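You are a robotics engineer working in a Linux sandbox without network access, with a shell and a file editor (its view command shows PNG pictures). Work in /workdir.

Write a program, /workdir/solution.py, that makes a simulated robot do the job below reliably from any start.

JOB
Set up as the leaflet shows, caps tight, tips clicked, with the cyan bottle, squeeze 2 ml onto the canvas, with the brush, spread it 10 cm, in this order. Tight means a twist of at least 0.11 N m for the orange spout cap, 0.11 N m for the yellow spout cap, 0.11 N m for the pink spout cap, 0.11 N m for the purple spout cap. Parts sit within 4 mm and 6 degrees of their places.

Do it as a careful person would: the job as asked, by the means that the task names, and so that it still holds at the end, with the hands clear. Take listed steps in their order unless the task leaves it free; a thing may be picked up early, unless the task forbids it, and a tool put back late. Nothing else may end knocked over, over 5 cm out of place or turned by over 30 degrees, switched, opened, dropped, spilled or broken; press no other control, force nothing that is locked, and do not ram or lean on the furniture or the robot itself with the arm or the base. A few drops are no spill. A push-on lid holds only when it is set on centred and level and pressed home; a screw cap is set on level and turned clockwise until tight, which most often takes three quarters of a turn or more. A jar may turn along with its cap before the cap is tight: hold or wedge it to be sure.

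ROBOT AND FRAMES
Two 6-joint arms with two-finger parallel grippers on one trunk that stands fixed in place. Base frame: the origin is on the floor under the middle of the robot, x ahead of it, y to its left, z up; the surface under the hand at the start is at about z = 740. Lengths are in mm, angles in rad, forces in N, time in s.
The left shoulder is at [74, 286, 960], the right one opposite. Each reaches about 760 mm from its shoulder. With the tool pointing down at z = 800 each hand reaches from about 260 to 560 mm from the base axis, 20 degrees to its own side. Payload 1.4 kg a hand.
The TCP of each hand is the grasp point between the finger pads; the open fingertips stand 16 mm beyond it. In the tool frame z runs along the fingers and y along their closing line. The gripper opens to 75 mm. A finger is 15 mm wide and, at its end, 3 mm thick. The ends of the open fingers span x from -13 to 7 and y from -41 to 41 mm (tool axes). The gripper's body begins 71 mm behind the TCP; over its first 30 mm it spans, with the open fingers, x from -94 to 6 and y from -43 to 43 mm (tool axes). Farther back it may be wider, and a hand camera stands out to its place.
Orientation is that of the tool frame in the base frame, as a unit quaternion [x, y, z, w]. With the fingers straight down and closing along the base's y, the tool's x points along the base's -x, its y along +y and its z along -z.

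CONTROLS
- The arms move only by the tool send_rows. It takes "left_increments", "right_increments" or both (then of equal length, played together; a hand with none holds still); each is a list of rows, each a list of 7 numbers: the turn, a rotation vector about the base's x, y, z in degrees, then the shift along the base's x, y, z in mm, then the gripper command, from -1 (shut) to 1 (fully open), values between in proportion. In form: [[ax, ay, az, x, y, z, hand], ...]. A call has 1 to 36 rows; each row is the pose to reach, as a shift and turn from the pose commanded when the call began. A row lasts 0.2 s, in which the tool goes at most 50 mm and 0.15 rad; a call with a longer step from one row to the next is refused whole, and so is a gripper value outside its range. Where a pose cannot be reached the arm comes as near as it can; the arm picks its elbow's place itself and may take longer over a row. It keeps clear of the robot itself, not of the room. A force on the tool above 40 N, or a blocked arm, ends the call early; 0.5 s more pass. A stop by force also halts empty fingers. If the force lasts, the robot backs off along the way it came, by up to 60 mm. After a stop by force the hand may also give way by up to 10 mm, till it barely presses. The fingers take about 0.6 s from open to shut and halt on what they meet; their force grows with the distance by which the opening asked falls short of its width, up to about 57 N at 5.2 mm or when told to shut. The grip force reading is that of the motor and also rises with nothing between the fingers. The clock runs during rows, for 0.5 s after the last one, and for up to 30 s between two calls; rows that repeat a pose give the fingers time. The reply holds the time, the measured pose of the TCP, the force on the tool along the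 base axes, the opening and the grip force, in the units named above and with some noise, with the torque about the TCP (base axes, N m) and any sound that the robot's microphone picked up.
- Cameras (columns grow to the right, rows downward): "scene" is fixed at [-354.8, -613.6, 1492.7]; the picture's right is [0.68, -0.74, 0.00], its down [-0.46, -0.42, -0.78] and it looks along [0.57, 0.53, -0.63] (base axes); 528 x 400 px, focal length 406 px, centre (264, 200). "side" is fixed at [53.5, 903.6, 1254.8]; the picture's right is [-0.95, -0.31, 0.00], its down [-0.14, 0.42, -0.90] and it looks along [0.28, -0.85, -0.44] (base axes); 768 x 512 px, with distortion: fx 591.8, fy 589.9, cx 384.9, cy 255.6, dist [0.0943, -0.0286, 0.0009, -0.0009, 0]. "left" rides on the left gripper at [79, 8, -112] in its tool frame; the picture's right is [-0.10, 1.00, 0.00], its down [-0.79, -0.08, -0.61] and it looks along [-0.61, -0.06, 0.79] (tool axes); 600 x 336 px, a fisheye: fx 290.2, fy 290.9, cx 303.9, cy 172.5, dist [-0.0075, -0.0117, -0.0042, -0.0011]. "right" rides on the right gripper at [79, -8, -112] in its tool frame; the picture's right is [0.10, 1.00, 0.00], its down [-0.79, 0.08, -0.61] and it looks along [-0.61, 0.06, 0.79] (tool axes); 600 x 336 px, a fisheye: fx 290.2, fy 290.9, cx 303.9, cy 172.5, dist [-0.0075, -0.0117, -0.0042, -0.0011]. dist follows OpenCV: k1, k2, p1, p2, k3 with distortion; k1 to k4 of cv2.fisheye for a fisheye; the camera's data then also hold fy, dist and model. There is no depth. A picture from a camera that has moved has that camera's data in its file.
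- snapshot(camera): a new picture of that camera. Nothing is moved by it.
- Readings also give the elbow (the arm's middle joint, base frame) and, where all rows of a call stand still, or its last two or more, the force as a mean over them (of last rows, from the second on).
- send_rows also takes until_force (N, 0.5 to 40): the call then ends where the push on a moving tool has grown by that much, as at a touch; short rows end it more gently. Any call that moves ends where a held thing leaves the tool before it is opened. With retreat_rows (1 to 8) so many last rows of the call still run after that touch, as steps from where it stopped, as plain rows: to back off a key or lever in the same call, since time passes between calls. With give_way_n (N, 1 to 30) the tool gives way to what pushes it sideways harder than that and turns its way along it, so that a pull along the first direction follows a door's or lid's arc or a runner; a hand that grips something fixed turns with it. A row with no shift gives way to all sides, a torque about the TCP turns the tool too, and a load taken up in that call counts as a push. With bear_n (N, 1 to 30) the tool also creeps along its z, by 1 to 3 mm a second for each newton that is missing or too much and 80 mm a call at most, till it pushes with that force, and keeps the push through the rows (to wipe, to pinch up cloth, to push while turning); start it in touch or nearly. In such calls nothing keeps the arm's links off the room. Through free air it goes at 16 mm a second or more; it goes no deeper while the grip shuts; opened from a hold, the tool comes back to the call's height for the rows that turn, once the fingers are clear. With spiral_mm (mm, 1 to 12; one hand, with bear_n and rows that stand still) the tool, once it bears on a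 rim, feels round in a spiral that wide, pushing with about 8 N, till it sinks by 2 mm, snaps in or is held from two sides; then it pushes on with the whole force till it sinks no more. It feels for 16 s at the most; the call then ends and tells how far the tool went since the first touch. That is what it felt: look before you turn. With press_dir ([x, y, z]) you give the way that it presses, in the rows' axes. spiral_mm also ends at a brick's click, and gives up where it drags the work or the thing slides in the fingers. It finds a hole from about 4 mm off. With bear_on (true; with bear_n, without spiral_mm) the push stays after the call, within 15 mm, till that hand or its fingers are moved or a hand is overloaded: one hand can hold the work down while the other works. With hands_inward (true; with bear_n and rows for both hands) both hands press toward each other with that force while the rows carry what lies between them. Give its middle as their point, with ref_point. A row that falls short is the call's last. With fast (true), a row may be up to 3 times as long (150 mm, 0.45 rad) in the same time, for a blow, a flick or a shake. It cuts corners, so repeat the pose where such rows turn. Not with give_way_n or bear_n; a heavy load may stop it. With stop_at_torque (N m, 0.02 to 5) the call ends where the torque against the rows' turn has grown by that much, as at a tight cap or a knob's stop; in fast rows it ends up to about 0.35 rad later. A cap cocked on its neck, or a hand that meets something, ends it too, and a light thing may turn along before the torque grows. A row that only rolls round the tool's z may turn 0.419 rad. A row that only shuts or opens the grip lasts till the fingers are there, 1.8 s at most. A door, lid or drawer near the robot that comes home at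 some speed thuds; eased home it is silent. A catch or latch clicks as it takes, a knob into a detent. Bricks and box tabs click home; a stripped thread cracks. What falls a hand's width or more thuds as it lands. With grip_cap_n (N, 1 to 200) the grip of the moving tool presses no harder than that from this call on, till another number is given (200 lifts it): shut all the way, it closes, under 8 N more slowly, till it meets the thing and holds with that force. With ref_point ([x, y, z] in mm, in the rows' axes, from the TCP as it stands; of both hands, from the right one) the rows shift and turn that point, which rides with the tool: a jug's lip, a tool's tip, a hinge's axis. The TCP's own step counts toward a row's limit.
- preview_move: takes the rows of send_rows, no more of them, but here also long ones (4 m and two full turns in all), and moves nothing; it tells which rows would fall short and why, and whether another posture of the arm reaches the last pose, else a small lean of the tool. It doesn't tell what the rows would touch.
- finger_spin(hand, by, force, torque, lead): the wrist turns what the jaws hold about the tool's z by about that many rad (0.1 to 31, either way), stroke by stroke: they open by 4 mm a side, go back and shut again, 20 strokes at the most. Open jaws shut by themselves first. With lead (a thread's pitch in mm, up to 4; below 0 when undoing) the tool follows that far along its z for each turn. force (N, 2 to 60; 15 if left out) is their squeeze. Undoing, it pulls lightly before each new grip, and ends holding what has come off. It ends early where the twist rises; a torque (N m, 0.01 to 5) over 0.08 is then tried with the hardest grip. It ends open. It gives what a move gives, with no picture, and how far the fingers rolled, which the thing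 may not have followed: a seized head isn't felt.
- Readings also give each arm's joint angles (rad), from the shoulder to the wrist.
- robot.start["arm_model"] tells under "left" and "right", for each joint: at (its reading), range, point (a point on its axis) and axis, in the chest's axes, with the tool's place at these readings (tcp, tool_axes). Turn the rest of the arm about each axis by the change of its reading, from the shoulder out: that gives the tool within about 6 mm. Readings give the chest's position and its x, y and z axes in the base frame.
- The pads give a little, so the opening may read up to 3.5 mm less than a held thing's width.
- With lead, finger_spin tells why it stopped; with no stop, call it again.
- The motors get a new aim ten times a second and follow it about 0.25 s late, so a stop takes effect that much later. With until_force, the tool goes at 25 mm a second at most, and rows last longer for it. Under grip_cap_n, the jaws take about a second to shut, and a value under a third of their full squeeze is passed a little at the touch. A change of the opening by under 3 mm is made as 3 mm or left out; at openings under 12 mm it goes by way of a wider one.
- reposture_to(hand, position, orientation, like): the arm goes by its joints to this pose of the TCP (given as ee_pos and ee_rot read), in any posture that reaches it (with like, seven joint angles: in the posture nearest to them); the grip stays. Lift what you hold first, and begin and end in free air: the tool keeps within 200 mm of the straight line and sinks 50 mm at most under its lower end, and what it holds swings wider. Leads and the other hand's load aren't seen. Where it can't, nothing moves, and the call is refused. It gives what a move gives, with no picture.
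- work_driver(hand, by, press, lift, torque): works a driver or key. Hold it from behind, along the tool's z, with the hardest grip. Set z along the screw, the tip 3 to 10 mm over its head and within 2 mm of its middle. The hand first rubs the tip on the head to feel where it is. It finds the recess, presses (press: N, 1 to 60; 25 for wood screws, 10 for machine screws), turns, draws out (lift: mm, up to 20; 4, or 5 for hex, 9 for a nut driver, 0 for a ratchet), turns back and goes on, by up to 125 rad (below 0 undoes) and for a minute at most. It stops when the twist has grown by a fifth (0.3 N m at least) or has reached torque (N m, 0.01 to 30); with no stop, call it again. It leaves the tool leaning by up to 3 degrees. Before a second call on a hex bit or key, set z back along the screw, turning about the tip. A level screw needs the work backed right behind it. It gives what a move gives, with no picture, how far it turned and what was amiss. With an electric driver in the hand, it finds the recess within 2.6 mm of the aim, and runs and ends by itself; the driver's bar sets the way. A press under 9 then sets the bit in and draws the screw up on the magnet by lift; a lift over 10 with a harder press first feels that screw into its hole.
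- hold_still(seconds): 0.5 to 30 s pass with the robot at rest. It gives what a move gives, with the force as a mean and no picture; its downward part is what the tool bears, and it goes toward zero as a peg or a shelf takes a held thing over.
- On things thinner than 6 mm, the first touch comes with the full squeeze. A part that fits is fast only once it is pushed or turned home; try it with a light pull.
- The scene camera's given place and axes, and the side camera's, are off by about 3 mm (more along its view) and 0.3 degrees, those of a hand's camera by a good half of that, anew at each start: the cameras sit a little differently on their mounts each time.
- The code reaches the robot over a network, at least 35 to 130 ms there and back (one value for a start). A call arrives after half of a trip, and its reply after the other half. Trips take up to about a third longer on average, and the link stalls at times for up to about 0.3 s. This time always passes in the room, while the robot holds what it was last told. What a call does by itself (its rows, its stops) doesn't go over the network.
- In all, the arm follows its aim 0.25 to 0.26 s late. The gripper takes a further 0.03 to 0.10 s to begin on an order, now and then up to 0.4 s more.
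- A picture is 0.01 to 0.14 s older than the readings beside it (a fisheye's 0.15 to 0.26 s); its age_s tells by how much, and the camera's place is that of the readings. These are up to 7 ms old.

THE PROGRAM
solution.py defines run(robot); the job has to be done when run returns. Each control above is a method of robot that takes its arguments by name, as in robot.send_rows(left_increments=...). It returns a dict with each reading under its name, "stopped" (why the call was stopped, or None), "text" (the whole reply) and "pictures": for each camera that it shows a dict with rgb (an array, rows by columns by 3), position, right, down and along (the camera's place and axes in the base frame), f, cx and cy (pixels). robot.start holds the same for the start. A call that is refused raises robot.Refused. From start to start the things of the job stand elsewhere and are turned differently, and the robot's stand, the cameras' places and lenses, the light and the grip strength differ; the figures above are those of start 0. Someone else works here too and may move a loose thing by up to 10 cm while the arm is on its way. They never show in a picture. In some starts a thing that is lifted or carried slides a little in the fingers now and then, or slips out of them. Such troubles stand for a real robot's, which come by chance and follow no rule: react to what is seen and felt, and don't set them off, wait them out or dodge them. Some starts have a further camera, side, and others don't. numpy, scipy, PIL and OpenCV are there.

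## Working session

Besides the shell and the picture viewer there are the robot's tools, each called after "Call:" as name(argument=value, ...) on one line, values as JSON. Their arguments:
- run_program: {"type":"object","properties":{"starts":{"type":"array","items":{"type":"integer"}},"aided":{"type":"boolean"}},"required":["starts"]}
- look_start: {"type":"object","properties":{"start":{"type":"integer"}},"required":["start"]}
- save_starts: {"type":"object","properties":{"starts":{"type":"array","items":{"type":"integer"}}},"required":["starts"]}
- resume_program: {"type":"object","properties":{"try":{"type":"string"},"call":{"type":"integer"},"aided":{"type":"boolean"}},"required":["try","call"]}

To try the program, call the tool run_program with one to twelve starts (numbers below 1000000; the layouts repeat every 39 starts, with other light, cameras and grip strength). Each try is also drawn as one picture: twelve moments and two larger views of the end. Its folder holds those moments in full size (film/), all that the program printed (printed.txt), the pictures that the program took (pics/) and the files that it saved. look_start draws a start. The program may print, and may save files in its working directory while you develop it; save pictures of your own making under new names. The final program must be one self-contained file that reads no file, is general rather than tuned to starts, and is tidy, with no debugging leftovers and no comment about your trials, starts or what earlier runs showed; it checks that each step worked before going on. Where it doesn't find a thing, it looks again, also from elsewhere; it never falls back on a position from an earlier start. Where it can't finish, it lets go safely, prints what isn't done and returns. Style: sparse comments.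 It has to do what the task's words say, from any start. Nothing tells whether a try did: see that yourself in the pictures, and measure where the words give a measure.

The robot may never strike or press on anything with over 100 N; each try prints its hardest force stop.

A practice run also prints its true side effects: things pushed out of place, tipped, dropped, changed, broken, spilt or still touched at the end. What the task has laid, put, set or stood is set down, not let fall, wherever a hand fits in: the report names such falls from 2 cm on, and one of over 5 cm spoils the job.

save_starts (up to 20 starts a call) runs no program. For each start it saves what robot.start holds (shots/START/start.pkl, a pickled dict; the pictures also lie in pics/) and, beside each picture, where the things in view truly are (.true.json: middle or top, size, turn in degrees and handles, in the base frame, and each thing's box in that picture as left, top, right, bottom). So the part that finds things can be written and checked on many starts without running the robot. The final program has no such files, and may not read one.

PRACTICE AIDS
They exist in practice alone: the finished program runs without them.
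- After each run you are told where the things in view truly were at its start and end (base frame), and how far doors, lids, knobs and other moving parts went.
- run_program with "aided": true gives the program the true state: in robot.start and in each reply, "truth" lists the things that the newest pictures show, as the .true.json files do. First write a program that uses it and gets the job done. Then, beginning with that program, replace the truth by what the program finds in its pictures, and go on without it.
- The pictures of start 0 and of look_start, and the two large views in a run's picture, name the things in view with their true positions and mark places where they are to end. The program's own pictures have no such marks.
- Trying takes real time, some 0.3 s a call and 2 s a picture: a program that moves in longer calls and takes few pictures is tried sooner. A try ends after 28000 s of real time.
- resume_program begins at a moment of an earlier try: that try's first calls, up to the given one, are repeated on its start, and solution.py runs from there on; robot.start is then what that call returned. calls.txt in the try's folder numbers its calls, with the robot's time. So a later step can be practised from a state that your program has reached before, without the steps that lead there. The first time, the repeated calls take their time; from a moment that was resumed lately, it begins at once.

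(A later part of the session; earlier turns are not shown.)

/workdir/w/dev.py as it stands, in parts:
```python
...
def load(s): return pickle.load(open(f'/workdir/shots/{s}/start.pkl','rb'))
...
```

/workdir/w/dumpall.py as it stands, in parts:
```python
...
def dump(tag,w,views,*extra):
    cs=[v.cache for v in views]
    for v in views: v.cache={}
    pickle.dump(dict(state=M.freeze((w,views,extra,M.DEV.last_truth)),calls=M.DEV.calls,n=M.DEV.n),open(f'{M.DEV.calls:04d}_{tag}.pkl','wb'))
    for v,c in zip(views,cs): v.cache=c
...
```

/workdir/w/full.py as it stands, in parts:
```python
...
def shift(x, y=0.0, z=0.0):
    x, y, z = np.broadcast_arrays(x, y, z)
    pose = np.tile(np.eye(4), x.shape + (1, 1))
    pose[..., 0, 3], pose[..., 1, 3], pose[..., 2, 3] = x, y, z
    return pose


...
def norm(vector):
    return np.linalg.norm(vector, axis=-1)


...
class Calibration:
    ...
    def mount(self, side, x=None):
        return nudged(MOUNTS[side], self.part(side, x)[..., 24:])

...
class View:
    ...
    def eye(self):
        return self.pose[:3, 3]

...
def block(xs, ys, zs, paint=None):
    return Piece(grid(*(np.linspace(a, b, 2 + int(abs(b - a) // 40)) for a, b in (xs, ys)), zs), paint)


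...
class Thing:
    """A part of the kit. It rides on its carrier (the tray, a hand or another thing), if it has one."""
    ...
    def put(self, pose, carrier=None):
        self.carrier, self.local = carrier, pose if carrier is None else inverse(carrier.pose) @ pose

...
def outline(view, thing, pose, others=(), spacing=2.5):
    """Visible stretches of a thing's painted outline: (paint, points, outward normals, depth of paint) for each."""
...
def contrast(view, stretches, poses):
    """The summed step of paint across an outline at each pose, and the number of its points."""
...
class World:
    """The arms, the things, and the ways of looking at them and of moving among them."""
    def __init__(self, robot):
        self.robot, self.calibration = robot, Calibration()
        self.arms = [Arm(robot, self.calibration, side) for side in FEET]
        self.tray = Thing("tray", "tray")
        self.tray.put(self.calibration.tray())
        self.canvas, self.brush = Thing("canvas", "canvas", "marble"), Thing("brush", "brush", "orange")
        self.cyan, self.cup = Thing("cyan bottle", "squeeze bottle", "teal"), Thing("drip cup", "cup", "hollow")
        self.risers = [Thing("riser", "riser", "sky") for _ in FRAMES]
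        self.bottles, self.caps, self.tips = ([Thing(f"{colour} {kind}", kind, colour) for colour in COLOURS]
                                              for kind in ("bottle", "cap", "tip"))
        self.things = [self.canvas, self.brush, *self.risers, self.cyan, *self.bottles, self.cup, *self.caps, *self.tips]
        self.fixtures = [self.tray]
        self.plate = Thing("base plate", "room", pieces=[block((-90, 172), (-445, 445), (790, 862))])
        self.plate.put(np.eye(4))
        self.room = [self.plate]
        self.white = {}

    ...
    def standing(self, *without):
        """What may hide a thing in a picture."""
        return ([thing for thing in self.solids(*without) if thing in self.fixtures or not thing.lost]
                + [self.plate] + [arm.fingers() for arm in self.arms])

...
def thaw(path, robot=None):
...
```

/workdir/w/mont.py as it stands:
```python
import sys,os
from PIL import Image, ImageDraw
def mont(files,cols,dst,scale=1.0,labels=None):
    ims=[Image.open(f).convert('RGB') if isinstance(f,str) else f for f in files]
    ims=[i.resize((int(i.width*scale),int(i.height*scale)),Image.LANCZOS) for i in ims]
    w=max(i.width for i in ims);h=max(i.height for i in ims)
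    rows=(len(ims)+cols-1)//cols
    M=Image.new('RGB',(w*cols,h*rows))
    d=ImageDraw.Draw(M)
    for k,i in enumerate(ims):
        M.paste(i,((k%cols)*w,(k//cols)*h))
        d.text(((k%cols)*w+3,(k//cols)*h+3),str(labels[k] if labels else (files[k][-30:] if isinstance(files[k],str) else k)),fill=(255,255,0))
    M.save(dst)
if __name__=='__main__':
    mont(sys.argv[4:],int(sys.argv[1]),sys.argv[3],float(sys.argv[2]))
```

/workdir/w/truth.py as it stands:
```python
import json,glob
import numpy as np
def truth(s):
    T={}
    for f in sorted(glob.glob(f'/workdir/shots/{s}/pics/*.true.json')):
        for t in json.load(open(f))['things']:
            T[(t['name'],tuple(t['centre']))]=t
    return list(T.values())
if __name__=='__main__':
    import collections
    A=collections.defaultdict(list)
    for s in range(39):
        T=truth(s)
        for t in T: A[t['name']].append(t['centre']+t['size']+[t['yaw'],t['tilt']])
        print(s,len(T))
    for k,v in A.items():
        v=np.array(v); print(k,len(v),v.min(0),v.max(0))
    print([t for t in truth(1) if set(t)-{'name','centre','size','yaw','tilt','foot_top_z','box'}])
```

```bash
cd /workdir/w; cat src/h_paint.py; cat devhooks.py; cat dev.py; cat mkdb.py; cat t20.py; cat mock.py
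```

```text
# ---------------------------------------------------------------- painting

NOZZLE, DRAWN_BACK, BRISTLES = shift(0, 0, -158), shift(0, 0, -50), shift(-122, 0, -2)
CANVAS_TOP = CANVAS_LEVEL + 17.6
DOSE, STROKE, OVERRUN = 2.0, 100.0, 18.0
CELL = 0.5


def paint_patch(view, surface, halves, place, hiders):
    """The cells of a level surface that the patch of cyan paint nearest to a place on it covers."""
    xs, ys = (np.arange(-half, half, CELL) for half in halves)
    cells = grid(xs, ys, [1.0]).reshape(len(xs), len(ys), 3)
    pixels = view.project(apply(surface, cells))
    shown = view.sample(view.clear * (1 - view.silhouette([hull for thing in hiders for hull in thing.hulls()], 3)), pixels, False) > 0
    labels, count = ndimage.label(ndimage.binary_opening((view.sample(view.layer("teal"), pixels) > 0.5) & shown, iterations=3))
    if count == 0:
        return np.zeros((0, 3))
    nearness = np.exp(-(norm(cells[..., :2] - place[:2]) / 25) ** 2)
    patch = labels == 1 + ndimage.sum(nearness, labels, np.arange(count) + 1).argmax()
    around = ndimage.binary_dilation(patch, iterations=8) & shown
    red = view.sample(view.layer("colour")[..., 0].copy(), pixels)
    edge = (np.median(red[patch]) + np.median(red[ndimage.binary_dilation(around, iterations=4) & ~around])) / 2
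    patch = ndimage.binary_fill_holes(around & (red < edge) | ndimage.binary_erosion(patch, iterations=3))
    DEV.patch(view, pixels, patch)  # dev
    return cells[patch]


def volume_of(cells):
    """The ml in a round blob, by the widest circle in it; this paint stands thicker as it grows wider."""
    if len(cells) < 20:
        return 0.0
    index = np.round((cells[:, :2] - cells[:, :2].min(0)) / CELL).astype(int) + 1
    mask = np.zeros(index.max(0) + 2, bool)
    mask[tuple(index.T)] = True
    radius = ndimage.distance_transform_edt(mask).max() * CELL
    DEV.note("blob diameter", 2 * radius, 2 * np.sqrt(len(cells) / np.pi) * CELL)  # dev
    return 1.6e-3 * (np.pi * radius ** 2) ** 1.15


class Painter(Job):
    spot, way, volume, reach = None, None, 0.0, 0.0

    def plan_squeeze(self, place):
        """The best way to hold the cyan bottle's nozzle over a place: (cost, arm, hold, the bottle's pose there)."""
        azimuth, dip, spin = grid(np.arange(0, 360, 15), (30, 40, 50, 60), np.arange(0, 360, 15)).T * DEG
        poses = shift(*place + (0, 0, 32)) @ turn("z", azimuth) @ turn("y", np.pi / 2 + dip) @ turn("z", spin) @ NOZZLE
        arm, holds, best = self.nearest(self.cyan.pose[:3, 3]), holds_of(self.cyan, TILTS[TILTS > 44 * DEG]), (np.inf,)
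        for hold, costs in zip(holds, self.rate(arm, self.cyan, Site(None, self.cyan.pose), holds)):
            way = np.array([poses @ hold, poses @ DRAWN_BACK @ hold])
            there = self.rate_way(arm, way, 45, (self.cyan,)) + 8 * (np.pi / 2 - dip) ** 2
            if costs.min() + there.min() < best[0]:
                best = costs.min() + there.min(), arm, spins_of(self.cyan)[costs.argmin()] @ hold, poses[there.argmin()]
        return best

    def plan_stroke(self, start, end):
        """The best way to drag the bristles from start to end: (cost, arm, hold, the brush's slant)."""
        azimuth, pitch = grid(np.arange(0, 360, 12), (22, 30, 40)).T * DEG
        slants = turn("z", azimuth) @ turn("y", pitch) @ BRISTLES
        trailing = np.c_[np.cos(azimuth), np.sin(azimuth)] @ (start - end)[:2] / norm(start - end)
        way = shift(*np.array([start, (start + end) / 2, end, start + (0, 0, 30), end + (0, 0, 30)]).T)[:, None] @ slants
        holds = holds_of(self.brush, TILTS[:-3])
        holds, best = shift(-8) @ np.vstack([holds, turn("z", np.pi) @ holds]), (np.inf,)
        for arm in self.arms:
            for hold, cost in zip(holds, self.rate(arm, self.brush, Site(None, self.brush.pose), holds)[:, 0]):
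                if cost < best[0]:
                    there = self.rate_way(arm, way @ hold, 18, (self.brush,)) + (np.pi - lean(slants @ hold)) ** 2
                    there += np.where(trailing > -0.1, 8 * (1 - trailing) ** 2, np.inf) + 6 * (pitch - 35 * DEG) ** 2
                    if cost + there.min() < best[0]:
                        best = cost + there.min(), arm, hold, slants[there.argmin()]
        return best

    def plan_painting(self):
        """Where on the canvas the paint is to go, and which way it is to be spread."""
        options = []
        for side in 1, -1:
            ends = np.array([(-15, side * 55, 17.6), (-15, side * (55 - STROKE - OVERRUN), 17.6)])
            start, end = apply(self.canvas.pose, ends)
            a, b = self.plan_squeeze(start), self.plan_stroke(start, end)
            DEV.note("painting", side, a[0], b[0], *([b[1].side, 180 - lean(b[2]) / DEG, heading(b[3]) / DEG, lean(b[3]) / DEG, 180 - lean(b[3] @ b[2]) / DEG] if len(b) > 1 else []))  # dev
            options.append((a[0] + b[0], ends[0], np.array([0.0, -side, 0.0])))
        return min(options, key=lambda option: option[0])[1:]

    def paint_cells(self, view, hiders):
        return paint_patch(view, self.canvas.pose @ shift(0, 0, 17.6), (60, 123), self.spot, hiders)

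    def pulse(self, arm, squeeze):
        jog = np.outer((1, -1, 1, -1, 0), (0, 0, 0, 0, 0.006, 0))
        arm.send(np.r_[arm.aim + jog[0], 0][None], grip_cap_n=squeeze)
        arm.send(np.c_[arm.aim - jog[0] + jog[1:], np.zeros(4)], grip_cap_n=GRIPS["squeeze bottle"][2])

    def squeeze_paint(self):
        cyan = self.cyan
        if self.volume >= DOSE:
            return
        self.locate(cyan)
        if self.spot is None:
            self.spot, self.way = self.plan_painting()
        place = apply(self.canvas.pose, self.spot)[0]
        cost, *plan = self.plan_squeeze(place)
        if np.isinf(cost):
            raise Failed("the cyan bottle cannot be brought over the canvas")
        arm, hold, pose = plan
        self.pick(arm, cyan, hold)
        self.measure(arm, None, False)
        DEV.dose_test(self, arm)  # dev
        self.travel(arm, arm.motors(pose @ inverse(cyan.local)))
        self.watch(arm, place, (self.canvas,), False, 22.0)
        self.measure(arm, None, False)
        squeeze = 12.0
        for _ in range(12):
            arm.glide(pose @ inverse(cyan.local))
            self.pulse(arm, squeeze)
            arm.glide(pose @ DRAWN_BACK @ inverse(cyan.local))
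            cells = self.paint_cells(self.look(self.other(arm)), [cyan, arm.fingers()])
            gain, self.volume = volume_of(cells) - self.volume, volume_of(cells)
            DEV.note("DOSE", squeeze, "volume", self.volume, cells.mean(0) if len(cells) else "")  # dev
            if self.volume >= DOSE:
                self.spot = np.r_[cells.mean(0)[:2], 17.6]
                return self.put_away(arm)
            squeeze += 1.5 * (gain < 0.05)
        raise Failed("too little paint comes out")

    def spread_paint(self):
        brush = self.brush
        self.locate(brush, 2.0)
        start, end = apply(self.canvas.pose, [self.spot - 15 * self.way, self.spot + (STROKE + OVERRUN) * self.way])
        cost, *plan = self.plan_stroke(start, end)
        if np.isinf(cost):
            raise Failed("the brush cannot be brought over the canvas")
        arm, hold, slant = plan
        self.pick(arm, brush, hold)

        def tool(share, height):
            return shift(0, 0, height) @ shift(*(start + np.multiply.outer(share, end - start)).T) @ slant @ inverse(brush.local)

        for depth in 3, 5:
            self.travel(arm, arm.motors(tool(0, 30)))
            self.measure(arm, None, self.watch(arm, apply(self.canvas.pose, (0, 0, 18))[0], (self.canvas,), False))
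            arm.settle(tool(0, 10))
            shares = np.r_[np.zeros(4), np.linspace(0, 1, 25)]
            arm.wiggle(arm.motors(tool(shares, np.interp(np.arange(29), (0, 3), (7, -depth)))), np.full(29, 1.0))
            DEV.both(self, arm, "stroked", [brush])  # dev
            arm.glide(tool(1, 30))
        self.put_away(arm)
        view = self.look_at(apply(self.canvas.pose, (0, 0, 18))[0], (self.canvas,), CANVAS_TOP + 140)
        if view is None:
            raise Failed("the canvas cannot be seen")
        self.check_canvas(view)
        cells = self.paint_cells(view, [each.fingers() for each in self.arms])
        self.reach = ((cells - self.spot) @ self.way).max(initial=0.0)
        DEV.note("SMEAR", self.reach)  # dev
        if self.reach < STROKE + 3:
            raise Failed("the paint is not spread far enough")

    def steps(self):
        """The job's steps in their order, each as (name, method, arguments...)."""
        parts = ("bottle", self.place_bottle), ("cap", self.screw), ("tip", self.fit_tip)
        return [*((f"riser {k + 1}", self.place_riser, k) for k in range(len(FRAMES))), ("canvas", self.place_canvas),
                *((f"{colour} {part}", step, k) for part, step in parts for k, colour in enumerate(COLOURS)),
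                ("drip cup", self.place_cup), ("squeezing the paint", self.squeeze_paint), ("spreading it", self.spread_paint)]


def run(robot):
    job = Painter(robot)
    steps = job.steps()
    try:
        job.survey()
        while steps:
            job.insist(*steps[0][1:])
            steps.pop(0)
        print(f"Done: about {job.volume:.1f} ml of paint, spread by {job.reach / 10:.1f} cm.")
    except Failed as trouble:
        print(f"Stopped, as {trouble}. Not done: {', '.join(step[0] for step in steps)}.")
    job.withdraw()


import pickle, time, os
from PIL import Image, ImageDraw
np.set_printoptions(precision=2, suppress=True, linewidth=200)


class Dev:
    def __init__(self):
        self.log, self.n, self.calls, self.t, self.sends = None, 0, 0, 0, []
        self.quiet = False
    def note(self, *a):
        if self.log is None:
            self.log = open("log.txt", "w")
        print(f"[{self.calls} t{self.t:.0f} c{time.process_time():.0f}]", *[f"{x:.2f}" if isinstance(x, (float, np.floating)) else x for x in a], file=self.log, flush=True)
    def sent(self, arm, reply, options):
        self.t = reply["t"]
        s = arm.side
        self.note("  sent", s[0], "lag", ((arm.aim - arm.q) * 1000).round(), "miss", difference(arm.target, arm.pose)[:3].round(1), "gap", arm.gap, "gf", reply[s + "_grip_force"],
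                  "F", reply.get(s + "_mean force", reply[s + "_ft_force"]), "T", reply[s + "_wrist_torque"], options or "", reply["stopped"] or "")
        extra = [l for l in reply["text"].split("\n") if not l.startswith(("t:", "left_", "right_", "chest ", "left joints", "right joints")) and l.strip()]
        if extra and extra != [reply["stopped"]]:
            self.note("  TEXT", extra)
    def viewed(self, world, view):
        self.n += 1
        view.n, self.world = self.n, world
        self.note("view", self.n, view.arm.side, "placed" if view.placed else "-", "tray", world.calibration.x[-3:] * (1, 1, 57.3))
    def draw(self, world, view, tag="", things=None, scale=1.5):
        im = Image.fromarray(view.rgb).resize((int(view.rgb.shape[1] * scale), int(view.rgb.shape[0] * scale)), Image.BICUBIC)
        d = ImageDraw.Draw(im)
        for t in things or world.things:
            if t.local is None or norm(t.pose[:3, 3] - view.eye) > 700: continue
            for paint, pts, n, dep in outline(view, t, t.pose, world.standing() if things else ()):
                for x, y in (view.project(apply(t.pose, pts)) + 0.5) * scale - 0.5: d.point((x, y), fill=(255, 0, 0) if t.lost else (0, 255, 0))
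        P = apply(world.tray.pose, TRAY_POINTS)
        for x, y in (view.project(P)[view.sees(P)] + 0.5) * scale - 0.5: d.point((x, y), fill=(255, 255, 0))
        im = im.rotate(180) if view.fisheye else im
        ImageDraw.Draw(im).text((5, 20), f"{view.n} {tag}", fill=(255, 255, 0))
        os.makedirs("v", exist_ok=True); im.save(f"v/{view.n:03d}.jpg", quality=88)
    def surveyed(self, world, views):
        for v in views: self.draw(world, v, "survey")
        for t in world.things: self.note(t.name, None if t.lost else (t.pose[:3, 3], heading(t.pose) / DEG))
        for side in FEET: self.note(side, world.calibration.part(side) / Calibration.UNITS)
    def save(self, world, name):
        pickle.dump(dict(state=freeze(world), calls=self.calls, n=self.n), open(f"state_{name}.pkl", "wb"))
        self.note("SAVED", name, "call", self.calls)


def freeze(obj):
    import io
    class P(pickle.Pickler):
        def persistent_id(self, o):
            if isinstance(o, Counting): return "robot"
            if isinstance(o, type) and globals().get(o.__name__) is o and o.__module__ == __name__: return "class " + o.__name__
    b = io.BytesIO(); P(b).dump(obj); return b.getvalue()


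def thaw(path, robot=None):
    import io
    D = pickle.load(open(path, "rb"))
    class U(pickle.Unpickler):
        def persistent_load(self, pid): return robot if pid == "robot" else globals()[pid[6:]]
    DEV.calls, DEV.n = D["calls"], D["n"]
    return U(io.BytesIO(D["state"])).load()


class Counting:
    """Counts the calls and keeps the replies for a replay."""
    def __init__(self, robot):
        self.robot, self.start, self.Refused = robot, robot.start, robot.Refused
        self.file = open("replies.pkl", "wb")
        self.keep(robot.start, "start", {})
    def keep(self, reply, name, kw):
        slim = dict(reply); DEV.last_truth = reply.get("truth") or getattr(DEV, "last_truth", [])
        if name != "start":
            slim["pictures"] = {c: dict(p, rgb=cv2.imencode(".png", p["rgb"])[1]) for c, p in (reply.get("pictures") or {}).items()}
        pickle.dump((name, kw, slim), self.file); self.file.flush()
    def __getattr__(self, name):
        if name.startswith("__"): raise AttributeError(name)
        def call(**kw):
            reply = getattr(self.robot, name)(**kw)
            DEV.calls += 1
            self.keep(reply, name, kw)
            return reply
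        return call


DEV = Dev()
D6 = (1, 1, 1, 57.3, 57.3, 57.3)


def dev_truth(world, *things, camera=None):
    if "truth" not in world.robot.start: return
    T = world.robot.snapshot(camera=camera or "scene").get("truth") or []
    if isinstance(T, dict): T = T.get("things", T)
    for t in T:
        if any(x.name.split()[0] in t["name"] for x in things):
            DEV.note("   TRUTH", t["name"], t["centre"], t.get("yaw"), t.get("tilt"))
DEV.truth = dev_truth
def start_number():
    return int(os.getcwd().rsplit("start", 1)[1].split("_")[0])


def dev_both(world, arm, tag, things=None):
    things = things or [arm.held]
    for a in (world.other(arm), arm):
        p = world.robot.snapshot(camera=a.side)["pictures"][a.side]
        DEV.n += 1
        im = Image.fromarray(np.asarray(p["rgb"])[..., :3]).resize((900, 504), Image.BICUBIC).rotate(180)
        ImageDraw.Draw(im).text((5, 20), f"{DEV.n} {tag}", fill=(255, 255, 0)); os.makedirs("v", exist_ok=True); im.save(f"v/{DEV.n:03d}.jpg", quality=90)
DEV.both = dev_both
def dev_patch(view, pixels, patch):
    im = view.sample(np.ascontiguousarray(view.rgb), pixels).copy()
    marked = im.copy(); marked[patch & ~ndimage.binary_erosion(patch)] = (255, 255, 0)
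    os.makedirs("v", exist_ok=True)
    Image.fromarray(np.vstack([marked[::-1, ::-1]])).save(f"v/p{view.n:03d}.png"); DEV.draw(DEV.world, view, "paint", [DEV.world.cyan])
DEV.patch = dev_patch
def dev_true(thing):
    T = getattr(DEV, "last_truth", [])
    if isinstance(T, dict): T = T.get("things", T)
    word = {"riser": "stool", "cup": "small"}.get(thing.kind, thing.kind)
    T = [t for t in T if word in t["name"] and (thing.paint not in COLOURS or thing.paint in t["name"])]
    if not T: return ""
    t = min(T, key=lambda t: norm(np.array(t["centre"]) - thing.pose[:3, 3]))
    return f"| TRUE {t['centre']} yaw {t.get('yaw')} tilt {t.get('tilt')}"
DEV.true = dev_true
DEV.dose_test = lambda *a: None
import sys,glob,pickle,json
sys.path.insert(0,'/workdir/w')
src=''.join(open(f).read() for f in sorted(glob.glob('/workdir/w/src/*.py')))+open('/workdir/w/devhooks.py').read()
open('/workdir/w/full.py','w').write(src)
from full import *
from truth import truth
from mont import mont
from PIL import Image, ImageDraw
np.set_printoptions(precision=2,suppress=True,linewidth=170)
def load(s): return pickle.load(open(f'/workdir/shots/{s}/start.pkl','rb'))
def true_tray(s):
    c=[t['centre'] for t in truth(s) if t['name']=='canvas'][0]; return shift(c[0]-81.6,c[1]-335.1,0.)
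FOOT=FEET
def lock(cal,h,q,drift,p,gap,white,wide):
    pose,doubt=cal.expect(h,q,drift); v=View(p,pose,doubt); v.hand=h; v.gap=gap; tray=cal.tray()
    v.clear&=1-v.silhouette(finger_hulls(gap),4,MOUNTS[h])
    if h in white: v.white=white[h]
    st=None; big=np.sqrt(doubt.diagonal()[:3].max())>3 or np.sqrt(doubt.diagonal()[3:].max())>0.7*DEG
    if big: st=nudged(pose,search(lambda x:tray_match(v,tray,nudged(pose,x),v.clear*0),doubt,count=1200 if wide else 300))
    f=fit_camera(v,tray,st,reaches=(8,5,3,2) if big else (5,3,2)); v.share=0 if f is None else f[3]; v.step=np.zeros(6)
    if v.share>0.5:
        v.step=difference(f[0],pose)*[1,1,1,57.3,57.3,57.3]
        v.pose=cal.learn(h,q,drift,*f[:3]); v.doubt=np.linalg.inv(np.linalg.inv(doubt)+f[1])
        if h not in white and v.balance(apply(cal.tray(),BARE_TABLE)): white[h]=v.white
    v.q=q; v.drift=drift
    return v
def old_views(run,s,verbose=False):
    D=pickle.load(open(f'/workdir/runs/{run}/data.pkl','rb'))
    cal=Calibration(); white={}
    for rnd in range(2):
        out=[]; prev={}; cal.covariance=np.diag(cal.SCALE**2) if rnd==0 else cal.covariance
        for i,p in enumerate(D['pics']):
            h=p['cam']
            if h not in FEET: continue
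            L=D['log'][p['log']]; q=solve_joints(inverse(FEET[h])@View.stated_pose(p)@inverse(MOUNTS[h]))
            drift=np.clip((q-prev.get(h,q))/0.01,-1,1); prev[h]=q
            v=lock(cal,h,q,drift,p,L[h+'_finger_gap'],white,i==0); v.i=i; out.append(v)
            if verbose and rnd==0: print(i,h,'share %.2f'%v.share,v.step,cal.x[-3:]*[1,1,57.3])
    return out,cal
def true_things(s,T=None):
    out=[]
    for t in T or truth(s):
        n=t['name']; w=n.split()
        kind,paint={'stool':('riser','sky'),'canvas':('canvas','marble'),'small':('cup','hollow')}.get(w[0]) or (('bottle',w[1]) if w[0]=='short' else (w[2],w[0]))
        th=Thing(n,kind,paint); c=t['centre']
        th.put(shift(c[0],c[1],t['foot_top_z'][0])@turn('z',(t['yaw']+(90 if kind=='canvas' else 0))*DEG)); out.append(th)
    return out
def kit():
    L=[Thing('canvas','canvas','marble'),Thing('brush','brush','orange')]+[Thing(f'riser {i}','riser','sky') for i in range(4)]
    L+=[Thing('cyan bottle','squeeze bottle','teal')]+[Thing(c+' bottle','bottle',c) for c in COLOURS]+[Thing('cup','cup','hollow')]
    return L+[Thing(c+' '+k,k,c) for k in('cap','tip') for c in COLOURS]
def draw(v,things,scale=1.5,others=None):
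    im=Image.fromarray(v.rgb).resize((int(v.rgb.shape[1]*scale),int(v.rgb.shape[0]*scale)),Image.BICUBIC); d=ImageDraw.Draw(im)
    for t in things:
        if t.pose is None: continue
        for paint,pts,n,dep in outline(v,t,t.pose,[o for o in (others or things) if o.pose is not None]):
            for x,y in (v.project(apply(t.pose,pts))+0.5)*scale-0.5: d.point((x,y),fill=(0,255,0))
    return im.rotate(180) if v.fisheye else im
def survey_offline(V,T,verbose=True,s=None):
    tray=Thing('tray','tray'); tray.put(T); known=[tray]; K=kit(); TT=true_things(s) if s is not None else []
    def allowed(p):
        x,y,_=apply(inverse(T),p)[0]; return -200<x<330 and -680<y<600 and not(-87<x and abs(y)<175)
    res=[]
    for t in K:
        t0=time.time(); r=find(t,V,790. if t.kind=='canvas' else TABLE,known,allowed)
        if r is None: res.append((t.name,0,None,None)); verbose and print(t.name,'NONE'); continue
        if r[0]>0.3: t.put(r[1]); t.doubt=r[2]; known.append(t)
        c=[u for u in TT if u.kind==t.kind and u.paint==t.paint]; e=None
        if c:
            P=true_tray(s)@inverse(T)@r[1]; u=min(c,key=lambda u:norm(u.pose[:2,3]-P[:2,3])); e=np.r_[P[:3,3]-u.pose[:3,3],wrap(heading(P)-heading(u.pose),np.pi/2)/DEG if t.kind in HEADINGS else 0]
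        res.append((t.name,r[0],r[1],e))
        if verbose: print(t.name.ljust(14),'%.2f'%r[0],r[1][:3,3].round(1),'%.0f'%(heading(r[1])/DEG),e,np.sqrt(r[2].diagonal()[:2]),'%.2fs'%(time.time()-t0))
    return known,res
import time

def replies(run):
    out=[]
    with open(f'/workdir/runs/{run}/replies.pkl','rb') as f:
        while True:
            try: out.append(pickle.load(f))
            except EOFError: break
    return out
class Replay:
    class Refused(Exception): pass
    def __init__(self,run,skip=0):
        self.R=replies(run); self.start=self.R[0][2]; self.i=1+skip
    def __getattr__(self,name):
        if name.startswith('__'): raise AttributeError(name)
        def call(**kw):
            n,k,r=self.R[self.i]; self.i+=1; assert n==name,(n,name,self.i)
            r=dict(r); r['pictures']={c:dict(p,rgb=cv2.imdecode(p['rgb'],1)) for c,p in r['pictures'].items()}
            return r
        return call
import full, os
def replay_survey(run):
    os.makedirs('/tmp/rp',exist_ok=True); os.chdir('/tmp/rp'); keep=[]
    w=World(Replay(run)); DEV.surveyed=lambda w,v: keep.extend(v); w.survey(); os.chdir('/workdir/w'); return w,keep
def views_of(run,state,skip=lambda i:False):
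    """all hand views of a run, placed with the calibration of a saved state"""
    w=thaw(f'/workdir/runs/{state}'); out=[]; gap={}
    for t in w.things: t.local=None
    for i,(n,k,r) in enumerate(replies(run)):
        for s in FEET: gap[s]=r.get(s+'_finger_gap',gap.get(s))
        if n=='snapshot' and k['camera'] in FEET and not skip(i):
            s=k['camera']; p=r['pictures'][s]; p=dict(p,rgb=cv2.imdecode(p['rgb'],1))
            q=solve_joints(inverse(FEET[s])@View.stated_pose(p)@inverse(MOUNTS[s])); pose,doubt=w.calibration.expect(s,q,0*q)
            v=View(p,pose,doubt+spread(.7,.1)); v.clear&=1-v.silhouette(finger_hulls(gap[s]),3,w.calibration.mount(s)); v.white=w.white[s]; v.side=s; v.call=i; v.gap=gap[s]; v.q=q
            f=fit_camera(v,w.tray.pose); v.share=0 if f is None else f[3]
            if v.share>0.5: v.pose=f[0]
            v.cache={}; out.append(v)
    return w,out
from t55 import *
DB={}
for s in range(39):
    S=load(s); T=true_tray(s); V=[View(S['pictures'][c]) for c in ('scene','side') if c in S['pictures']]
    for v in V: v.balance(apply(T,BARE_TABLE))
    d=dict(tray=T[:2,3],leaflet=find_leaflet(V,T)[0],things={})
    runs=sorted(glob.glob(f'/workdir/runs/*_start{s}/state_survey.pkl'))
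    known=[]
    if runs:
        w=thaw(runs[-1]); k=0
        for t in w.things:
            if t.local is None or t.lost: continue
            name=t.name
            if t.kind=='riser': k+=1; name=f'riser {k}'
            P=inverse(w.tray.pose)@t.pose; d['things'][name]=(P[0,3],P[1,3],heading(P))
    k=0
    TT=true_things(s)
    for t in TT:
        name={'riser':f'riser {k+1}','cup':'drip cup','canvas':'canvas'}.get(t.kind,f'{t.paint} {t.kind}'); k+=t.kind=='riser'
        if name not in d['things'] or (t.kind!='riser' and norm(np.array(d['things'][name][:2])-(inverse(T)@t.pose)[:2,3])>15):
            P=inverse(T)@t.pose; d['things'][name]=(P[0,3],P[1,3],wrap(heading(P),np.pi) if t.kind=='canvas' else heading(P))
    tray=Thing('tray','tray'); tray.put(T); known=[tray]+TT
    def allowed(p):
        x,y,_=apply(inverse(T),p)[0]; return -215<x<330 and -680<y<600 and not(-80<x<175 and abs(y)<170) and all(o.distance(p[None]+(0,0,8))[0]>4 for o in known)
    for t in [Thing('brush','brush','orange'),Thing('cyan bottle','squeeze bottle','teal'),Thing('drip cup','cup','hollow')]+[Thing(c+' '+k,k,c) for k in('bottle','cap','tip') for c in COLOURS]:
        if t.name in d['things']: continue
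        r=find(t,V,TABLE,known,allowed)
        if r is None or r[0]<0.3: print(s,'MISSING',t.name,r and r[0]); continue
        t.put(r[1]); known.append(t); P=inverse(T)@r[1]; d['things'][t.name]=(P[0,3],P[1,3],heading(P))
    DB[s]=d
    far=sorted([(norm(T[:2,3]+v[:2]-(60,-300)),n) for n,v in d['things'].items() if v[1]<100 and 'riser' not in n])[::-1]
    print(s,T[:2,3].round(),len(d['things']),' '.join(f'{n}:{x:.0f}' for x,n in far if x>640),flush=True)
pickle.dump(DB,open('db.pkl','wb'))
from mock import *
run=sys.argv[1]; s=int(run.split('start')[1])
w,m=mock_world(f'/workdir/runs/{run}/state_survey.pkl',s%39)
def ch(arm,cap): return cap.local[2,3]
w.cap_height=ch
full.paint_patch=lambda view,surface,halves,place,hiders: (lambda c:c[norm(c[:,:2])<14]+np.r_[place[:2],0])(grid(np.arange(-15,15,.5),np.arange(-15,15,.5),[1]))
def timed(f,*a):
    t,c,n=m.t,time.process_time(),m.n; f(*a); print(f.__name__,a,'sim %.0f cpu %.1f pics %d'%(m.t-t,time.process_time()-c,m.n-n),flush=True)
for k in range(4): timed(w.place_riser,k)
timed(w.place_canvas)
for f in (w.place_bottle,w.screw,w.fit_tip):
    for k in range(4): timed(f,k)
timed(w.place_cup); timed(w.squeeze_paint); timed(w.spread_paint); print(m.t,m.n,time.process_time())
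import sys
extra=sys.argv[1:]
from dev import *
import full
class Mock:
    class Refused(Exception): pass
    def __init__(self,start):
        self.start=start; self.t=0; self.w=None; self.n=0
        self.pose={s:rigid(start[s+'_ee_pos'],Rotation.from_quat(start[s+'_ee_rot']).as_matrix()) for s in FEET}; self.gap={s:75. for s in FEET}
    def reply(self):
        r=dict(t=self.t,stopped=None,text='heard: snap',pictures={})
        for a in self.w.arms:
            s=a.side; P=FEET[s]@links(a.goal)[-1]
            r.update({s+'_ee_pos':P[:3,3],s+'_ee_rot':Rotation.from_matrix(P[:3,:3]).as_quat(),s+'_finger_gap':self.gap[s],s+'_grip_force':0,s+'_ft_force':[0,0,0],s+'_wrist_torque':[0,0,0]})
        return r
    def send_rows(self,**kw):
        for a in self.w.arms:
            rows=kw.get(a.side+'_increments')
            if rows:
                R=np.array(rows); assert len(R)<=36 and np.abs(R[:,6]).max()<=1 and np.isfinite(R).all()
                P=nudged(np.eye(4),np.vstack([np.zeros(6),np.c_[R[:,3:6],R[:,:3]*DEG]])); d=difference(P[1:],P[:-1])
                assert norm(d[:,:3]).max()<=50 and norm(d[:,3:]).max()<=0.15,(norm(d[:,:3]).max(),norm(d[:,3:]).max())
                self.t+=0.2*len(R)+0.65; g=(R[-1,6]+1)*37.5
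                near=[t for t in self.w.things if t.local is not None and t.distance(a.pose[None,:3,3]+8*a.pose[:3,2])[0]<4]
                if near: g=max(g,GRIPS[min(near,key=lambda t:t.distance(a.pose[None,:3,3]+8*a.pose[:3,2])[0]).kind][0]-1)
                self.gap[a.side]=g
        return self.reply()
    def hold_still(self,seconds): self.t+=seconds; return self.reply()
    def snapshot(self,camera):
        r=self.reply(); p=dict(self.start['pictures'][camera]); self.n+=1
        if camera in FEET:
            a=self.w.arms[camera=='right']; C=FEET[camera]@links(a.q)[-1]@MOUNTS[camera]
            p.update(position=C[:3,3],right=C[:3,0],down=C[:3,1],along=C[:3,2])
        p['rgb']=np.full_like(p['rgb'],128); r['pictures']={camera:p}; return r
def mock_world(state,s,cls=None):
    os.makedirs('/tmp/mock',exist_ok=True); m=Mock(load(s)); w=thaw(state,m); w.__class__=cls or Painter; m.w=w; os.chdir('/tmp/mock')
    c=w.calibration
    if len(c.x)==57:
        n=Calibration(); keep=np.r_[0:21,24:30,30:51,54:63]; n.x[[21,22,23,51,52,53]]=0; n.x[keep]=c.x; n.covariance[np.ix_(keep,keep)]=c.covariance; c.x,c.covariance=n.x,n.covariance
    w.deepest=getattr(w,'deepest',155)
    for t in w.things:
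        n=Thing(t.name,t.kind,t.paint); keep={k:getattr(t,k) for k in('carrier','local','doubt','lost')}; t.__dict__.update(n.__dict__); t.__dict__.update(keep)
    for a in w.arms: a.held_gap=0; a.squeeze=0; a.seen=None
    DEV.both=DEV.torque=DEV.patch=lambda *a:None
    full.World.place_view=lambda self,v:False; full.likeness=lambda *a:(0.9,50); DEV.draw=lambda *a,**k:None; DEV.save=lambda *a:None
    return w,m
```

```bash
cd /workdir/runs; grep -l -i "slipped from\|left the" */log.txt | while read f; do echo "== $f"; grep -n -i "slipped from\|left the\|thud" $f | cut -c1-330 | head -6; done; cd ../w; cat t59.py | head -60
```

```text
== 021_start5/log.txt
297:[117 t313 c54]   sent r lag [-18. -76.  13.  55. -51.  71.] miss [ -8.  -15.1  29.2] gap 9.20 gf 0.00 F [0.1, -0.2, 0.5] T [0.0, 0.01, -0.03]  stopped in row 11 (right hand): the held thing left the tool; the commanded pose is now the measured one
298:[117 t313 c54]   TEXT ['stops so far: 2', 'stopped in row 11 (right hand): the held thing left the tool; the commanded pose is now the measured one']
== 025_start13/log.txt
1740:[595 t1338 c132]   sent r lag [ 111.  623. -777.  472.  685.  421.] miss [ 92.5 130.4  53. ] gap 33.60 gf 0.10 F [2.5, -0.9, -1.0] T [0.07, -0.02, 0.03]  stopped in row 5 (right hand): the held thing left the tool; the commanded pose is now the measured one
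1741:[595 t1338 c132]   TEXT ['stops so far: 6', 'stopped in row 5 (right hand): the held thing left the tool; the commanded pose is now the measured one']
1744:[596 t1340 c132] TROUBLE the cyan bottle slipped from the fingers
== 025_start14/log.txt
235:[80 t200 c58]   sent l lag [ 6. 10. -4.  3. -7.  4.] miss [ 0.3  2.2 -5.3] gap 0.00 gf 0.10 F [0.3, 0.3, 0.5] T [0.03, 0.02, 0.0]  stopped in row 6 (left hand): the held thing left the tool; the commanded pose is now the measured one
237:[81 t202 c58] TROUBLE the riser slipped from the fingers
== 025_start18/log.txt
1458:[578 t1354 c129]   sent r lag [  4.   0. -10.   2. -14.   3.] miss [ 1.   0.4 -0.1] gap 42.90 gf 5.80 F [1.0, 0.5, -0.8] T [-0.02, -0.02, 0.05]  stopped in row 11 (right hand): the held thing left the tool; the commanded pose is now the measured one
from dev import *
import collections
rows=sum([pickle.load(open(f,'rb')) for f in sorted(glob.glob('/tmp/curves_*.pkl'))],[])
D=np.arange(-16,16.1,1.0)
def peak(c,lo=-5,hi=15):
    m=(D>=lo)&(D<=hi); return peaks(c[m][None],D[m])[0][0]
st=collections.defaultdict(list)
for run,call,tag,kind,c in rows:
    if tag=='pickH': c0=c; p0=peak(c,-5,5); st[kind+' pick'].append(p0); continue
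    p=peak(c); gain=c[(D>=-5)].max()-np.interp(p0,D,c)
    st[kind].append(p-p0); st[kind+' height'].append(c.max())
    if abs(p-p0)>2: print(run[4:],call,kind,'p0 %.1f p %.1f gain %.2f top %.2f/%.2f'%(p0,p,gain,c.max(),c0.max()))
for k,v in sorted(st.items()): print(k,len(v),np.percentile(v,[0,5,50,95,100]))
```

```bash
cd /workdir/w; cat t58.py; python t59.py | tail -40; cd ../runs; sed -n 285,300p 021_start5/log.txt | cut -c1-220; sed -n 1450,1462p 025_start18/log.txt | cut -c1-220; sed -n 1728,1741p 025_start13/log.txt | cut -c1-220
```

```text
from dev import *
import sys,copy
os.chdir('/tmp/rp')
def curve(w,arm,thing,view,drops,own):
    view=copy.copy(view)
    if own: view.pose=arm.pose@w.calibration.mount(arm.side)
    side=arm.pose[:3,1]; down=np.array([0,0,-1.])+side*side[2]; down/=norm(down)
    others=w.standing(); out=[]
    for d in drops:
        pose=shift(*(d*down))@thing.pose
        tot,cnt=contrast(view,[(p,pt,n,min(dep,2.5)) for p,pt,n,dep in outline(view,thing,pose,others)],pose); out.append(tot/(cnt+3))
    return np.array(out)
rows=[]
for run in sys.argv[1:]:
    g=None
    for f in sorted(glob.glob(f'/tmp/dump/{run}/*.pkl')):
        tag=f.split('_')[-1][:-4]
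        if tag not in('pickH','measure'): continue
        w,views,(arm,carrier,thing),T=thaw(f); thing=arm.held
        if thing.kind=='canvas': continue
        if tag=='pickH': g=arm.grasp
        thing.local=g; drops=np.arange(-16,16.1,1.0)
        c=curve(w,arm,thing,views[-1],drops,True)
        rows.append((run,int(f.split('/')[-1][:4]),tag,thing.kind,c))
pickle.dump(rows,open(f'/tmp/curves_{sys.argv[1]}.pkl','wb'))
start13 102 riser p0 -0.2 p 3.0 gain 0.08 top 0.77/0.95
start13 515 tip p0 2.9 p 6.8 gain 0.12 top 0.83/0.82
start20 227 riser p0 -1.8 p 1.8 gain 0.07 top 0.89/0.96
start20 334 bottle p0 0.8 p 4.0 gain 0.09 top 0.93/0.94
start20 337 bottle p0 0.8 p 4.1 gain 0.10 top 0.92/0.94
start20 340 bottle p0 0.8 p 4.0 gain 0.10 top 0.92/0.94
start20 343 bottle p0 0.8 p 4.1 gain 0.09 top 0.92/0.94
start20 925 brush p0 -4.5 p 1.0 gain 0.04 top 0.77/0.88
start20 934 brush p0 -4.5 p 2.2 gain 0.04 top 0.81/0.88
start22 59 riser p0 -1.0 p 2.8 gain 0.05 top 0.87/0.96
start22 101 riser p0 -1.1 p 1.1 gain 0.08 top 0.86/0.95
start22 191 bottle p0 -2.8 p -0.1 gain 0.00 top 0.96/0.96
start22 194 bottle p0 -2.8 p -0.1 gain 0.00 top 0.96/0.96
start22 215 bottle p0 2.9 p -0.8 gain 0.00 top 0.69/0.72
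start22 736 squeeze bottle p0 1.9 p -0.8 gain 0.03 top 0.89/0.92
start22 750 squeeze bottle p0 1.9 p -0.2 gain 0.25 top 0.94/0.92
start22 773 brush p0 -3.1 p 0.0 gain 0.01 top 0.86/0.95
start24 747 squeeze bottle p0 2.0 p -2.8 gain 0.31 top 0.73/0.94
start25 106 riser p0 -0.9 p 1.9 gain 0.09 top 0.72/0.94
bottle 119 [-3.72 -1.05  0.03  2.62  4.49]
bottle height 119 [0.66 0.82 0.95 0.96 0.96]
bottle pick 48 [-3.77 -2.77 -0.02  2.01  3.75]
brush 24 [-2.42 -0.11  0.99  5.93  6.65]
brush height 24 [0.73 0.77 0.9  0.95 0.95]
brush pick 8 [-4.5  -4.5  -1.12  2.12  2.13]
cap 154 [-2.33 -0.59  0.09  0.99  1.9 ]
cap height 154 [0.51 0.59 0.85 0.95 0.96]
cap pick 57 [-1.87 -1.04  0.82  2.04  2.25]
cup 24 [-1.53 -0.71  0.    0.08 11.04]
cup height 24 [0.   0.   0.03 0.78 0.83]
cup pick 10 [-4.   -4.    0.77  3.64  4.18]
riser 148 [-2.44 -0.01  1.15  2.87  3.73]
riser height 148 [0.47 0.52 0.86 0.94 0.95]
riser pick 58 [-3.08 -2.07 -0.21  1.25  2.78]
squeeze bottle 30 [-4.82 -4.38 -1.02  0.82  1.66]
squeeze bottle height 30 [0.6  0.66 0.91 0.94 0.94]
squeeze bottle pick 11 [0.22 0.63 1.86 2.47 2.75]
tip 277 [-0.98 -0.67  0.32  1.62  3.85]
tip height 277 [0.71 0.8  0.87 0.91 0.92]
tip pick 45 [-1.81 -0.64  0.79  2.76  2.9 ]
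[113 t306 c54]   TEXT ['stops so far: 2', 'stopped in row 14 (right hand): the arm was blocked; the commanded pose is now the measured one']
[114 t306 c54]    TRUTH short purple bottle [660.0, -16.0, 810.0] -48.00 4
[115 t306 c54] tray 0 0.99 2.88 [-0.97 -1.51  0.6   0.07 -0.13 -0.08]
[115 t306 c54] view 39 right placed tray [528.74  52.01   0.23]
[115 t306 c54]    gauge purple bottle [ 1.13  0.88  0.07 -0.02  0.01 -0.  ] [0.73 0.48 0.24 0.09 0.1  0.01]
[115 t306 c54]    gauge purple cap [1.2  0.92 0.02 0.24 0.27 0.  ] [0.77 0.5  0.31 0.33 0.44 0.01]
[115 t306 c54]    gauge right [-0.41 -0.1   0.05 -0.   -0.01 -0.06] [0.7  0.47 0.37 0.07 0.09 0.16]
[115 t306 c54] cap height 97.29
[116 t310 c54]   sent r lag [-11. -15.  21. -81.  20.  24.] miss [ 9.7  0.7 14.2] gap 44.60 gf 0.20 F [-5.2, -0.8, -0.3] T [0.05, -0.07, -0.07]  
[116 t310 c54]   TEXT ['stops so far: 2']
[116 t310 c54] SAVED cap call 116
[116 t310 c54]    viewpoints right False 400 328 [5.99 6.14 6.42] [ 0.54  0.01 -0.84] 310.44
[117 t313 c54]   sent r lag [-18. -76.  13.  55. -51.  71.] miss [ -8.  -15.1  29.2] gap 9.20 gf 0.00 F [0.1, -0.2, 0.5] T [0.0, 0.01, -0.03]  stopped in row 11 (right hand): the held thing left the tool; the commanded p
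[117 t313 c54]   TEXT ['stops so far: 2', 'stopped in row 11 (right hand): the held thing left the tool; the commanded pose is now the measured one']
[117 t313 c54] TROUBLE the arm was stopped on its way
[117 t313 c54]    viewpoints right False 400 331 [5.17 5.66 5.82] [ 0.54  0.01 -0.84] 310.44
[575 t1345 c129]   sent r lag [ -0. -11.  -0.   0. -23.   1.] miss [-112.3 -164.3  -54.4] gap 44.00 gf 3.40 F [3.9, 5.0, -3.7] T [-0.02, 0.03, -0.01]  
[576 t1350 c129]   sent r lag [ -1. -11.  -3. -12. -14.   5.] miss [ 1.9 -0.9  2.3] gap 43.70 gf 2.60 F [2.8, 2.8, 1.1] T [-0.02, 0.12, -0.06]  
[577 t1350 c129] view 197 right - tray [380.32   7.11   0.71]
[577 t1350 c129]   own? cyan bottle 4.93 [-1.04  0.06  1.21 -0.47 -3.28  0.57] [0.36 1.38 0.56 1.51 0.38 0.3 ] 
[577 t1350 c129]   both? cyan bottle 0.00 [-0.51 -0.11 -1.39 -0.16 -3.33  0.19] 
[577 t1350 c129]    gauge cyan bottle [-0.44  0.39  0.44 -0.15 -0.11 -0.01] [0.85 1.15 0.89 0.48 0.29 0.34]
[577 t1350 c129]    gauge right [ 0.  0.  0. -0.  0. -0.] [0.7  0.7  0.7  0.15 0.15 0.15]
[577 t1350 c129] measured cyan bottle (np.float64(1.0), np.float64(46.0)) [ 318.73 -464.55  763.17] lean 0.63 
[578 t1354 c129]   sent r lag [  4.   0. -10.   2. -14.   3.] miss [ 1.   0.4 -0.1] gap 42.90 gf 5.80 F [1.0, 0.5, -0.8] T [-0.02, -0.02, 0.05]  stopped in row 11 (right hand): the held thing left the tool; the commanded
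[579 t1356 c129]   sent r lag [ 4.  2. -5.  6. -4.  6.] miss [ 0.9  0.5 -0. ] gap 42.90 gf 5.60 F [0.1, -0.1, 0.4] T [-0.01, -0.01, 0.03]  
[580 t1357 c129]   sent r lag [ 1. 17. 11.  3. 34.  3.] miss [-2.6  4.4 -7.8] gap 42.90 gf 5.10 F [-1.4, 0.6, 4.0] T [-0.08, -0.04, 0.01]  
[580 t1357 c129] down [ 2.31 -4.86  4.76 -1.56 -0.73 -0.82]
[581 t1358 c129]   sent r lag [-1.  3.  3.  4.  6.  2.] miss [ 0.  -0.5  0. ] gap 57.00 gf 0.10 F [-0.38, -0.04, 1.6] T [-0.02, -0.04, 0.05]  
[591 t1325 c131]   sent r lag [ -5. -19.  -5. -19.  -7.  -2.] miss [4.6 0.6 5. ] gap 44.50 gf 5.50 F [0.0, 0.2, -3.3] T [-0.01, 0.0, 0.01]  
[591 t1325 c131]   TEXT ['stops so far: 6']
[592 t1325 c131] view 207 right - tray [434.09   1.04   0.01]
[592 t1325 c131]   own? cyan bottle 2.49 [-0.8   0.09  0.69  0.04 -2.5  -0.09] [1.07 0.57 0.36 0.56 0.98 0.3 ] 
[592 t1325 c131]   both? cyan bottle 0.00 [ 0.41 -0.11 -4.19 -0.03 -2.9   0.06] 
[592 t1325 c131]    gauge cyan bottle [-1.36  0.56 -0.18 -0.01 -0.04 -0.02] [1.13 0.9  0.84 0.34 0.45 0.34]
[592 t1325 c131]    gauge right [ 0.  0.  0.  0. -0. -0.] [0.7  0.7  0.7  0.15 0.15 0.15]
[592 t1325 c131] measured cyan bottle (np.float64(1.0), np.float64(45.0)) [ 433.41 -290.93  766.62] lean 1.24 
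[593 t1330 c131]   sent l lag [-11.   1.   0.   5.   4.  -6.] miss [-1.2 -3.3 -2. ] gap 9.50 gf 0.10 F [2.5, -0.1, 1.3] T [-0.02, -0.06, 0.01]  
[593 t1330 c131]   TEXT ['stops so far: 6']
[594 t1336 c132]   sent r lag [ -5.   1. -12.  18.  16.  -8.] miss [ 61.7 164.8  85.1] gap 44.50 gf 5.80 F [1.3, 0.1, -1.3] T [-0.05, 0.01, 0.01]  
[594 t1336 c132]   TEXT ['stops so far: 6']
[595 t1338 c132]   sent r lag [ 111.  623. -777.  472.  685.  421.] miss [ 92.5 130.4  53. ] gap 33.60 gf 0.10 F [2.5, -0.9, -1.0] T [0.07, -0.02, 0.03]  stopped in row 5 (right hand): the held thing left the tool; the c
[595 t1338 c132]   TEXT ['stops so far: 6', 'stopped in row 5 (right hand): the held thing left the tool; the commanded pose is now the measured one']
```

```bash
cd /workdir/w; cp -r src src_old6; cat > t61.py <<'EOF'
from dev import *
import sys,copy
os.chdir('/tmp/rp')
def curve(w,arm,thing,view,drops,own):
    view=copy.copy(view)
    if own: view.pose=arm.pose@w.calibration.mount(arm.side)
    side=arm.pose[:3,1]; down=np.array([0,0,-1.])+side*side[2]; down/=norm(down)
    others=w.standing(); out=[]
    for d in drops:
        pose=shift(*(d*down))@thing.pose
        out.append(contrast(view,[(p,pt,n,min(dep,2.5)) for p,pt,n,dep in outline(view,thing,pose,others)],pose))
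    return np.array(out,float)
rows=[]
for run in sys.argv[1:]:
    g=None
    for f in sorted(glob.glob(f'/tmp/dump/{run}/*.pkl')):
        tag=f.split('_')[-1][:-4]
        if tag not in('pickH','measure'): continue
        w,views,(arm,carrier,thing),T=thaw(f); thing=arm.held
        if not hasattr(w,'plate'): w.plate=World.__new__(World); w.plate=Thing("base plate", "room", pieces=[block((-90, 172), (-445, 445), (790, 862))]); w.plate.put(np.eye(4))
        if thing.kind=='canvas': continue
        if tag=='pickH': g=arm.grasp; continue
        thing.local=g; drops=np.arange(-6,16.0)
        c=[curve(w,arm,thing,v,drops,v is views[-1]) for v in views]
        rows.append((run,int(f.split('/')[-1][:4]),thing.kind,c))
pickle.dump(rows,open(f'/tmp/c2_{sys.argv[1]}.pkl','wb'))
EOF
ls /tmp/dump; R=($(ls /tmp/dump)); (python t61.py ${R[@]:0:6} & python t61.py ${R[@]:6}; wait)
cat > t62.py <<'EOF'
from dev import *
import collections
rows=sum([pickle.load(open(f,'rb')) for f in sorted(glob.glob('/tmp/c2_*.pkl'))],[])
D=np.arange(-6,16.0); st=collections.defaultdict(list)
for run,call,kind,c in rows:
    s=sum(c); s=s[:,0]/(s[:,1]+3); p=D[s.argmax()]; gain=s.max()-s[np.abs(D)<=2].max()
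    st[kind].append(p)
    if gain>0.03: print(run[4:],call,kind,len(c),'p %.0f gain %.2f top %.2f'%(p,gain,s.max()),[D[(x[:,0]/(x[:,1]+3)).argmax()] for x in c])
for k,v in sorted(st.items()): print(k,len(v),np.percentile(v,[0,5,50,95,100]))
EOF
python t62.py | sed 's/np.float64//g'
```

```text
025_start13
025_start14
025_start16
025_start17
025_start18
025_start19
025_start20
025_start21
025_start22
025_start24
025_start25
025_start26
start13 37 riser 2 p 3 gain 0.04 top 0.58 [(2.0), (4.0)]
start13 40 riser 2 p 4 gain 0.05 top 0.56 [(2.0), (4.0)]
start13 270 cap 2 p 3 gain 0.04 top 0.70 [(3.0), (3.0)]
start13 511 tip 2 p 3 gain 0.03 top 0.78 [(1.0), (3.0)]
start13 515 tip 1 p 7 gain 0.12 top 0.83 [(7.0)]
start14 37 riser 2 p 3 gain 0.04 top 0.85 [(3.0), (3.0)]
start14 40 riser 2 p 3 gain 0.06 top 0.84 [(3.0), (3.0)]
start16 1013 tip 2 p 3 gain 0.08 top 0.88 [(1.0), (3.0)]
start16 1016 tip 2 p 3 gain 0.07 top 0.91 [(3.0), (3.0)]
start16 1019 tip 2 p 3 gain 0.08 top 0.89 [(2.0), (3.0)]
start16 1022 tip 2 p 3 gain 0.12 top 0.91 [(3.0), (3.0)]
start16 1025 tip 2 p 3 gain 0.05 top 0.86 [(2.0), (3.0)]
start17 939 brush 1 p 4 gain 0.20 top 0.88 [(4.0)]
start18 634 brush 2 p -6 gain 0.14 top 0.80 [(-6.0), (2.0)]
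start18 642 brush 1 p 3 gain 0.06 top 0.83 [(3.0)]
start19 654 cup 2 p 3 gain 0.08 top 0.08 [(9.0), (3.0)]
start20 334 bottle 2 p 4 gain 0.03 top 0.97 [(4.0), (4.0)]
start20 878 cup 2 p 5 gain 0.13 top 0.13 [(5.0), (-6.0)]
start20 881 cup 2 p 9 gain 0.09 top 0.09 [(9.0), (-6.0)]
start20 942 brush 1 p -6 gain 0.09 top 0.89 [(-6.0)]
start21 82 riser 2 p 3 gain 0.03 top 0.81 [(3.0), (3.0)]
start21 229 bottle 2 p 8 gain 0.35 top 0.83 [(8.0), (8.0)]
start21 372 cap 2 p 3 gain 0.04 top 0.90 [(4.0), (3.0)]
start21 548 tip 2 p 3 gain 0.04 top 0.90 [(1.0), (3.0)]
start21 639 brush 1 p -6 gain 0.03 top 0.92 [(-6.0)]
start22 294 cap 2 p 3 gain 0.04 top 0.82 [(2.0), (3.0)]
start24 776 brush 2 p 3 gain 0.04 top 0.74 [(3.0), (2.0)]
start26 108 riser 2 p 4 gain 0.05 top 0.72 [(4.0), (2.0)]
start26 129 riser 2 p 4 gain 0.03 top 0.71 [(5.0), (1.0)]
start26 132 riser 2 p 4 gain 0.04 top 0.69 [(5.0), (2.0)]
start26 653 brush 1 p -6 gain 0.06 top 0.92 [(-6.0)]
bottle 119 [-4. -1.  1.  3.  8.]
brush 24 [-6. -6. -1.  3.  4.]
cap 154 [-4. -1.  1.  2.  3.]
cup 24 [-6.  -6.   0.   4.7  9. ]
riser 148 [-2. -1.  1.  3.  4.]
squeeze bottle 30 [-3. -3.  1.  2.  2.]
tip 277 [-2. -1.  1.  2.  7.]
```

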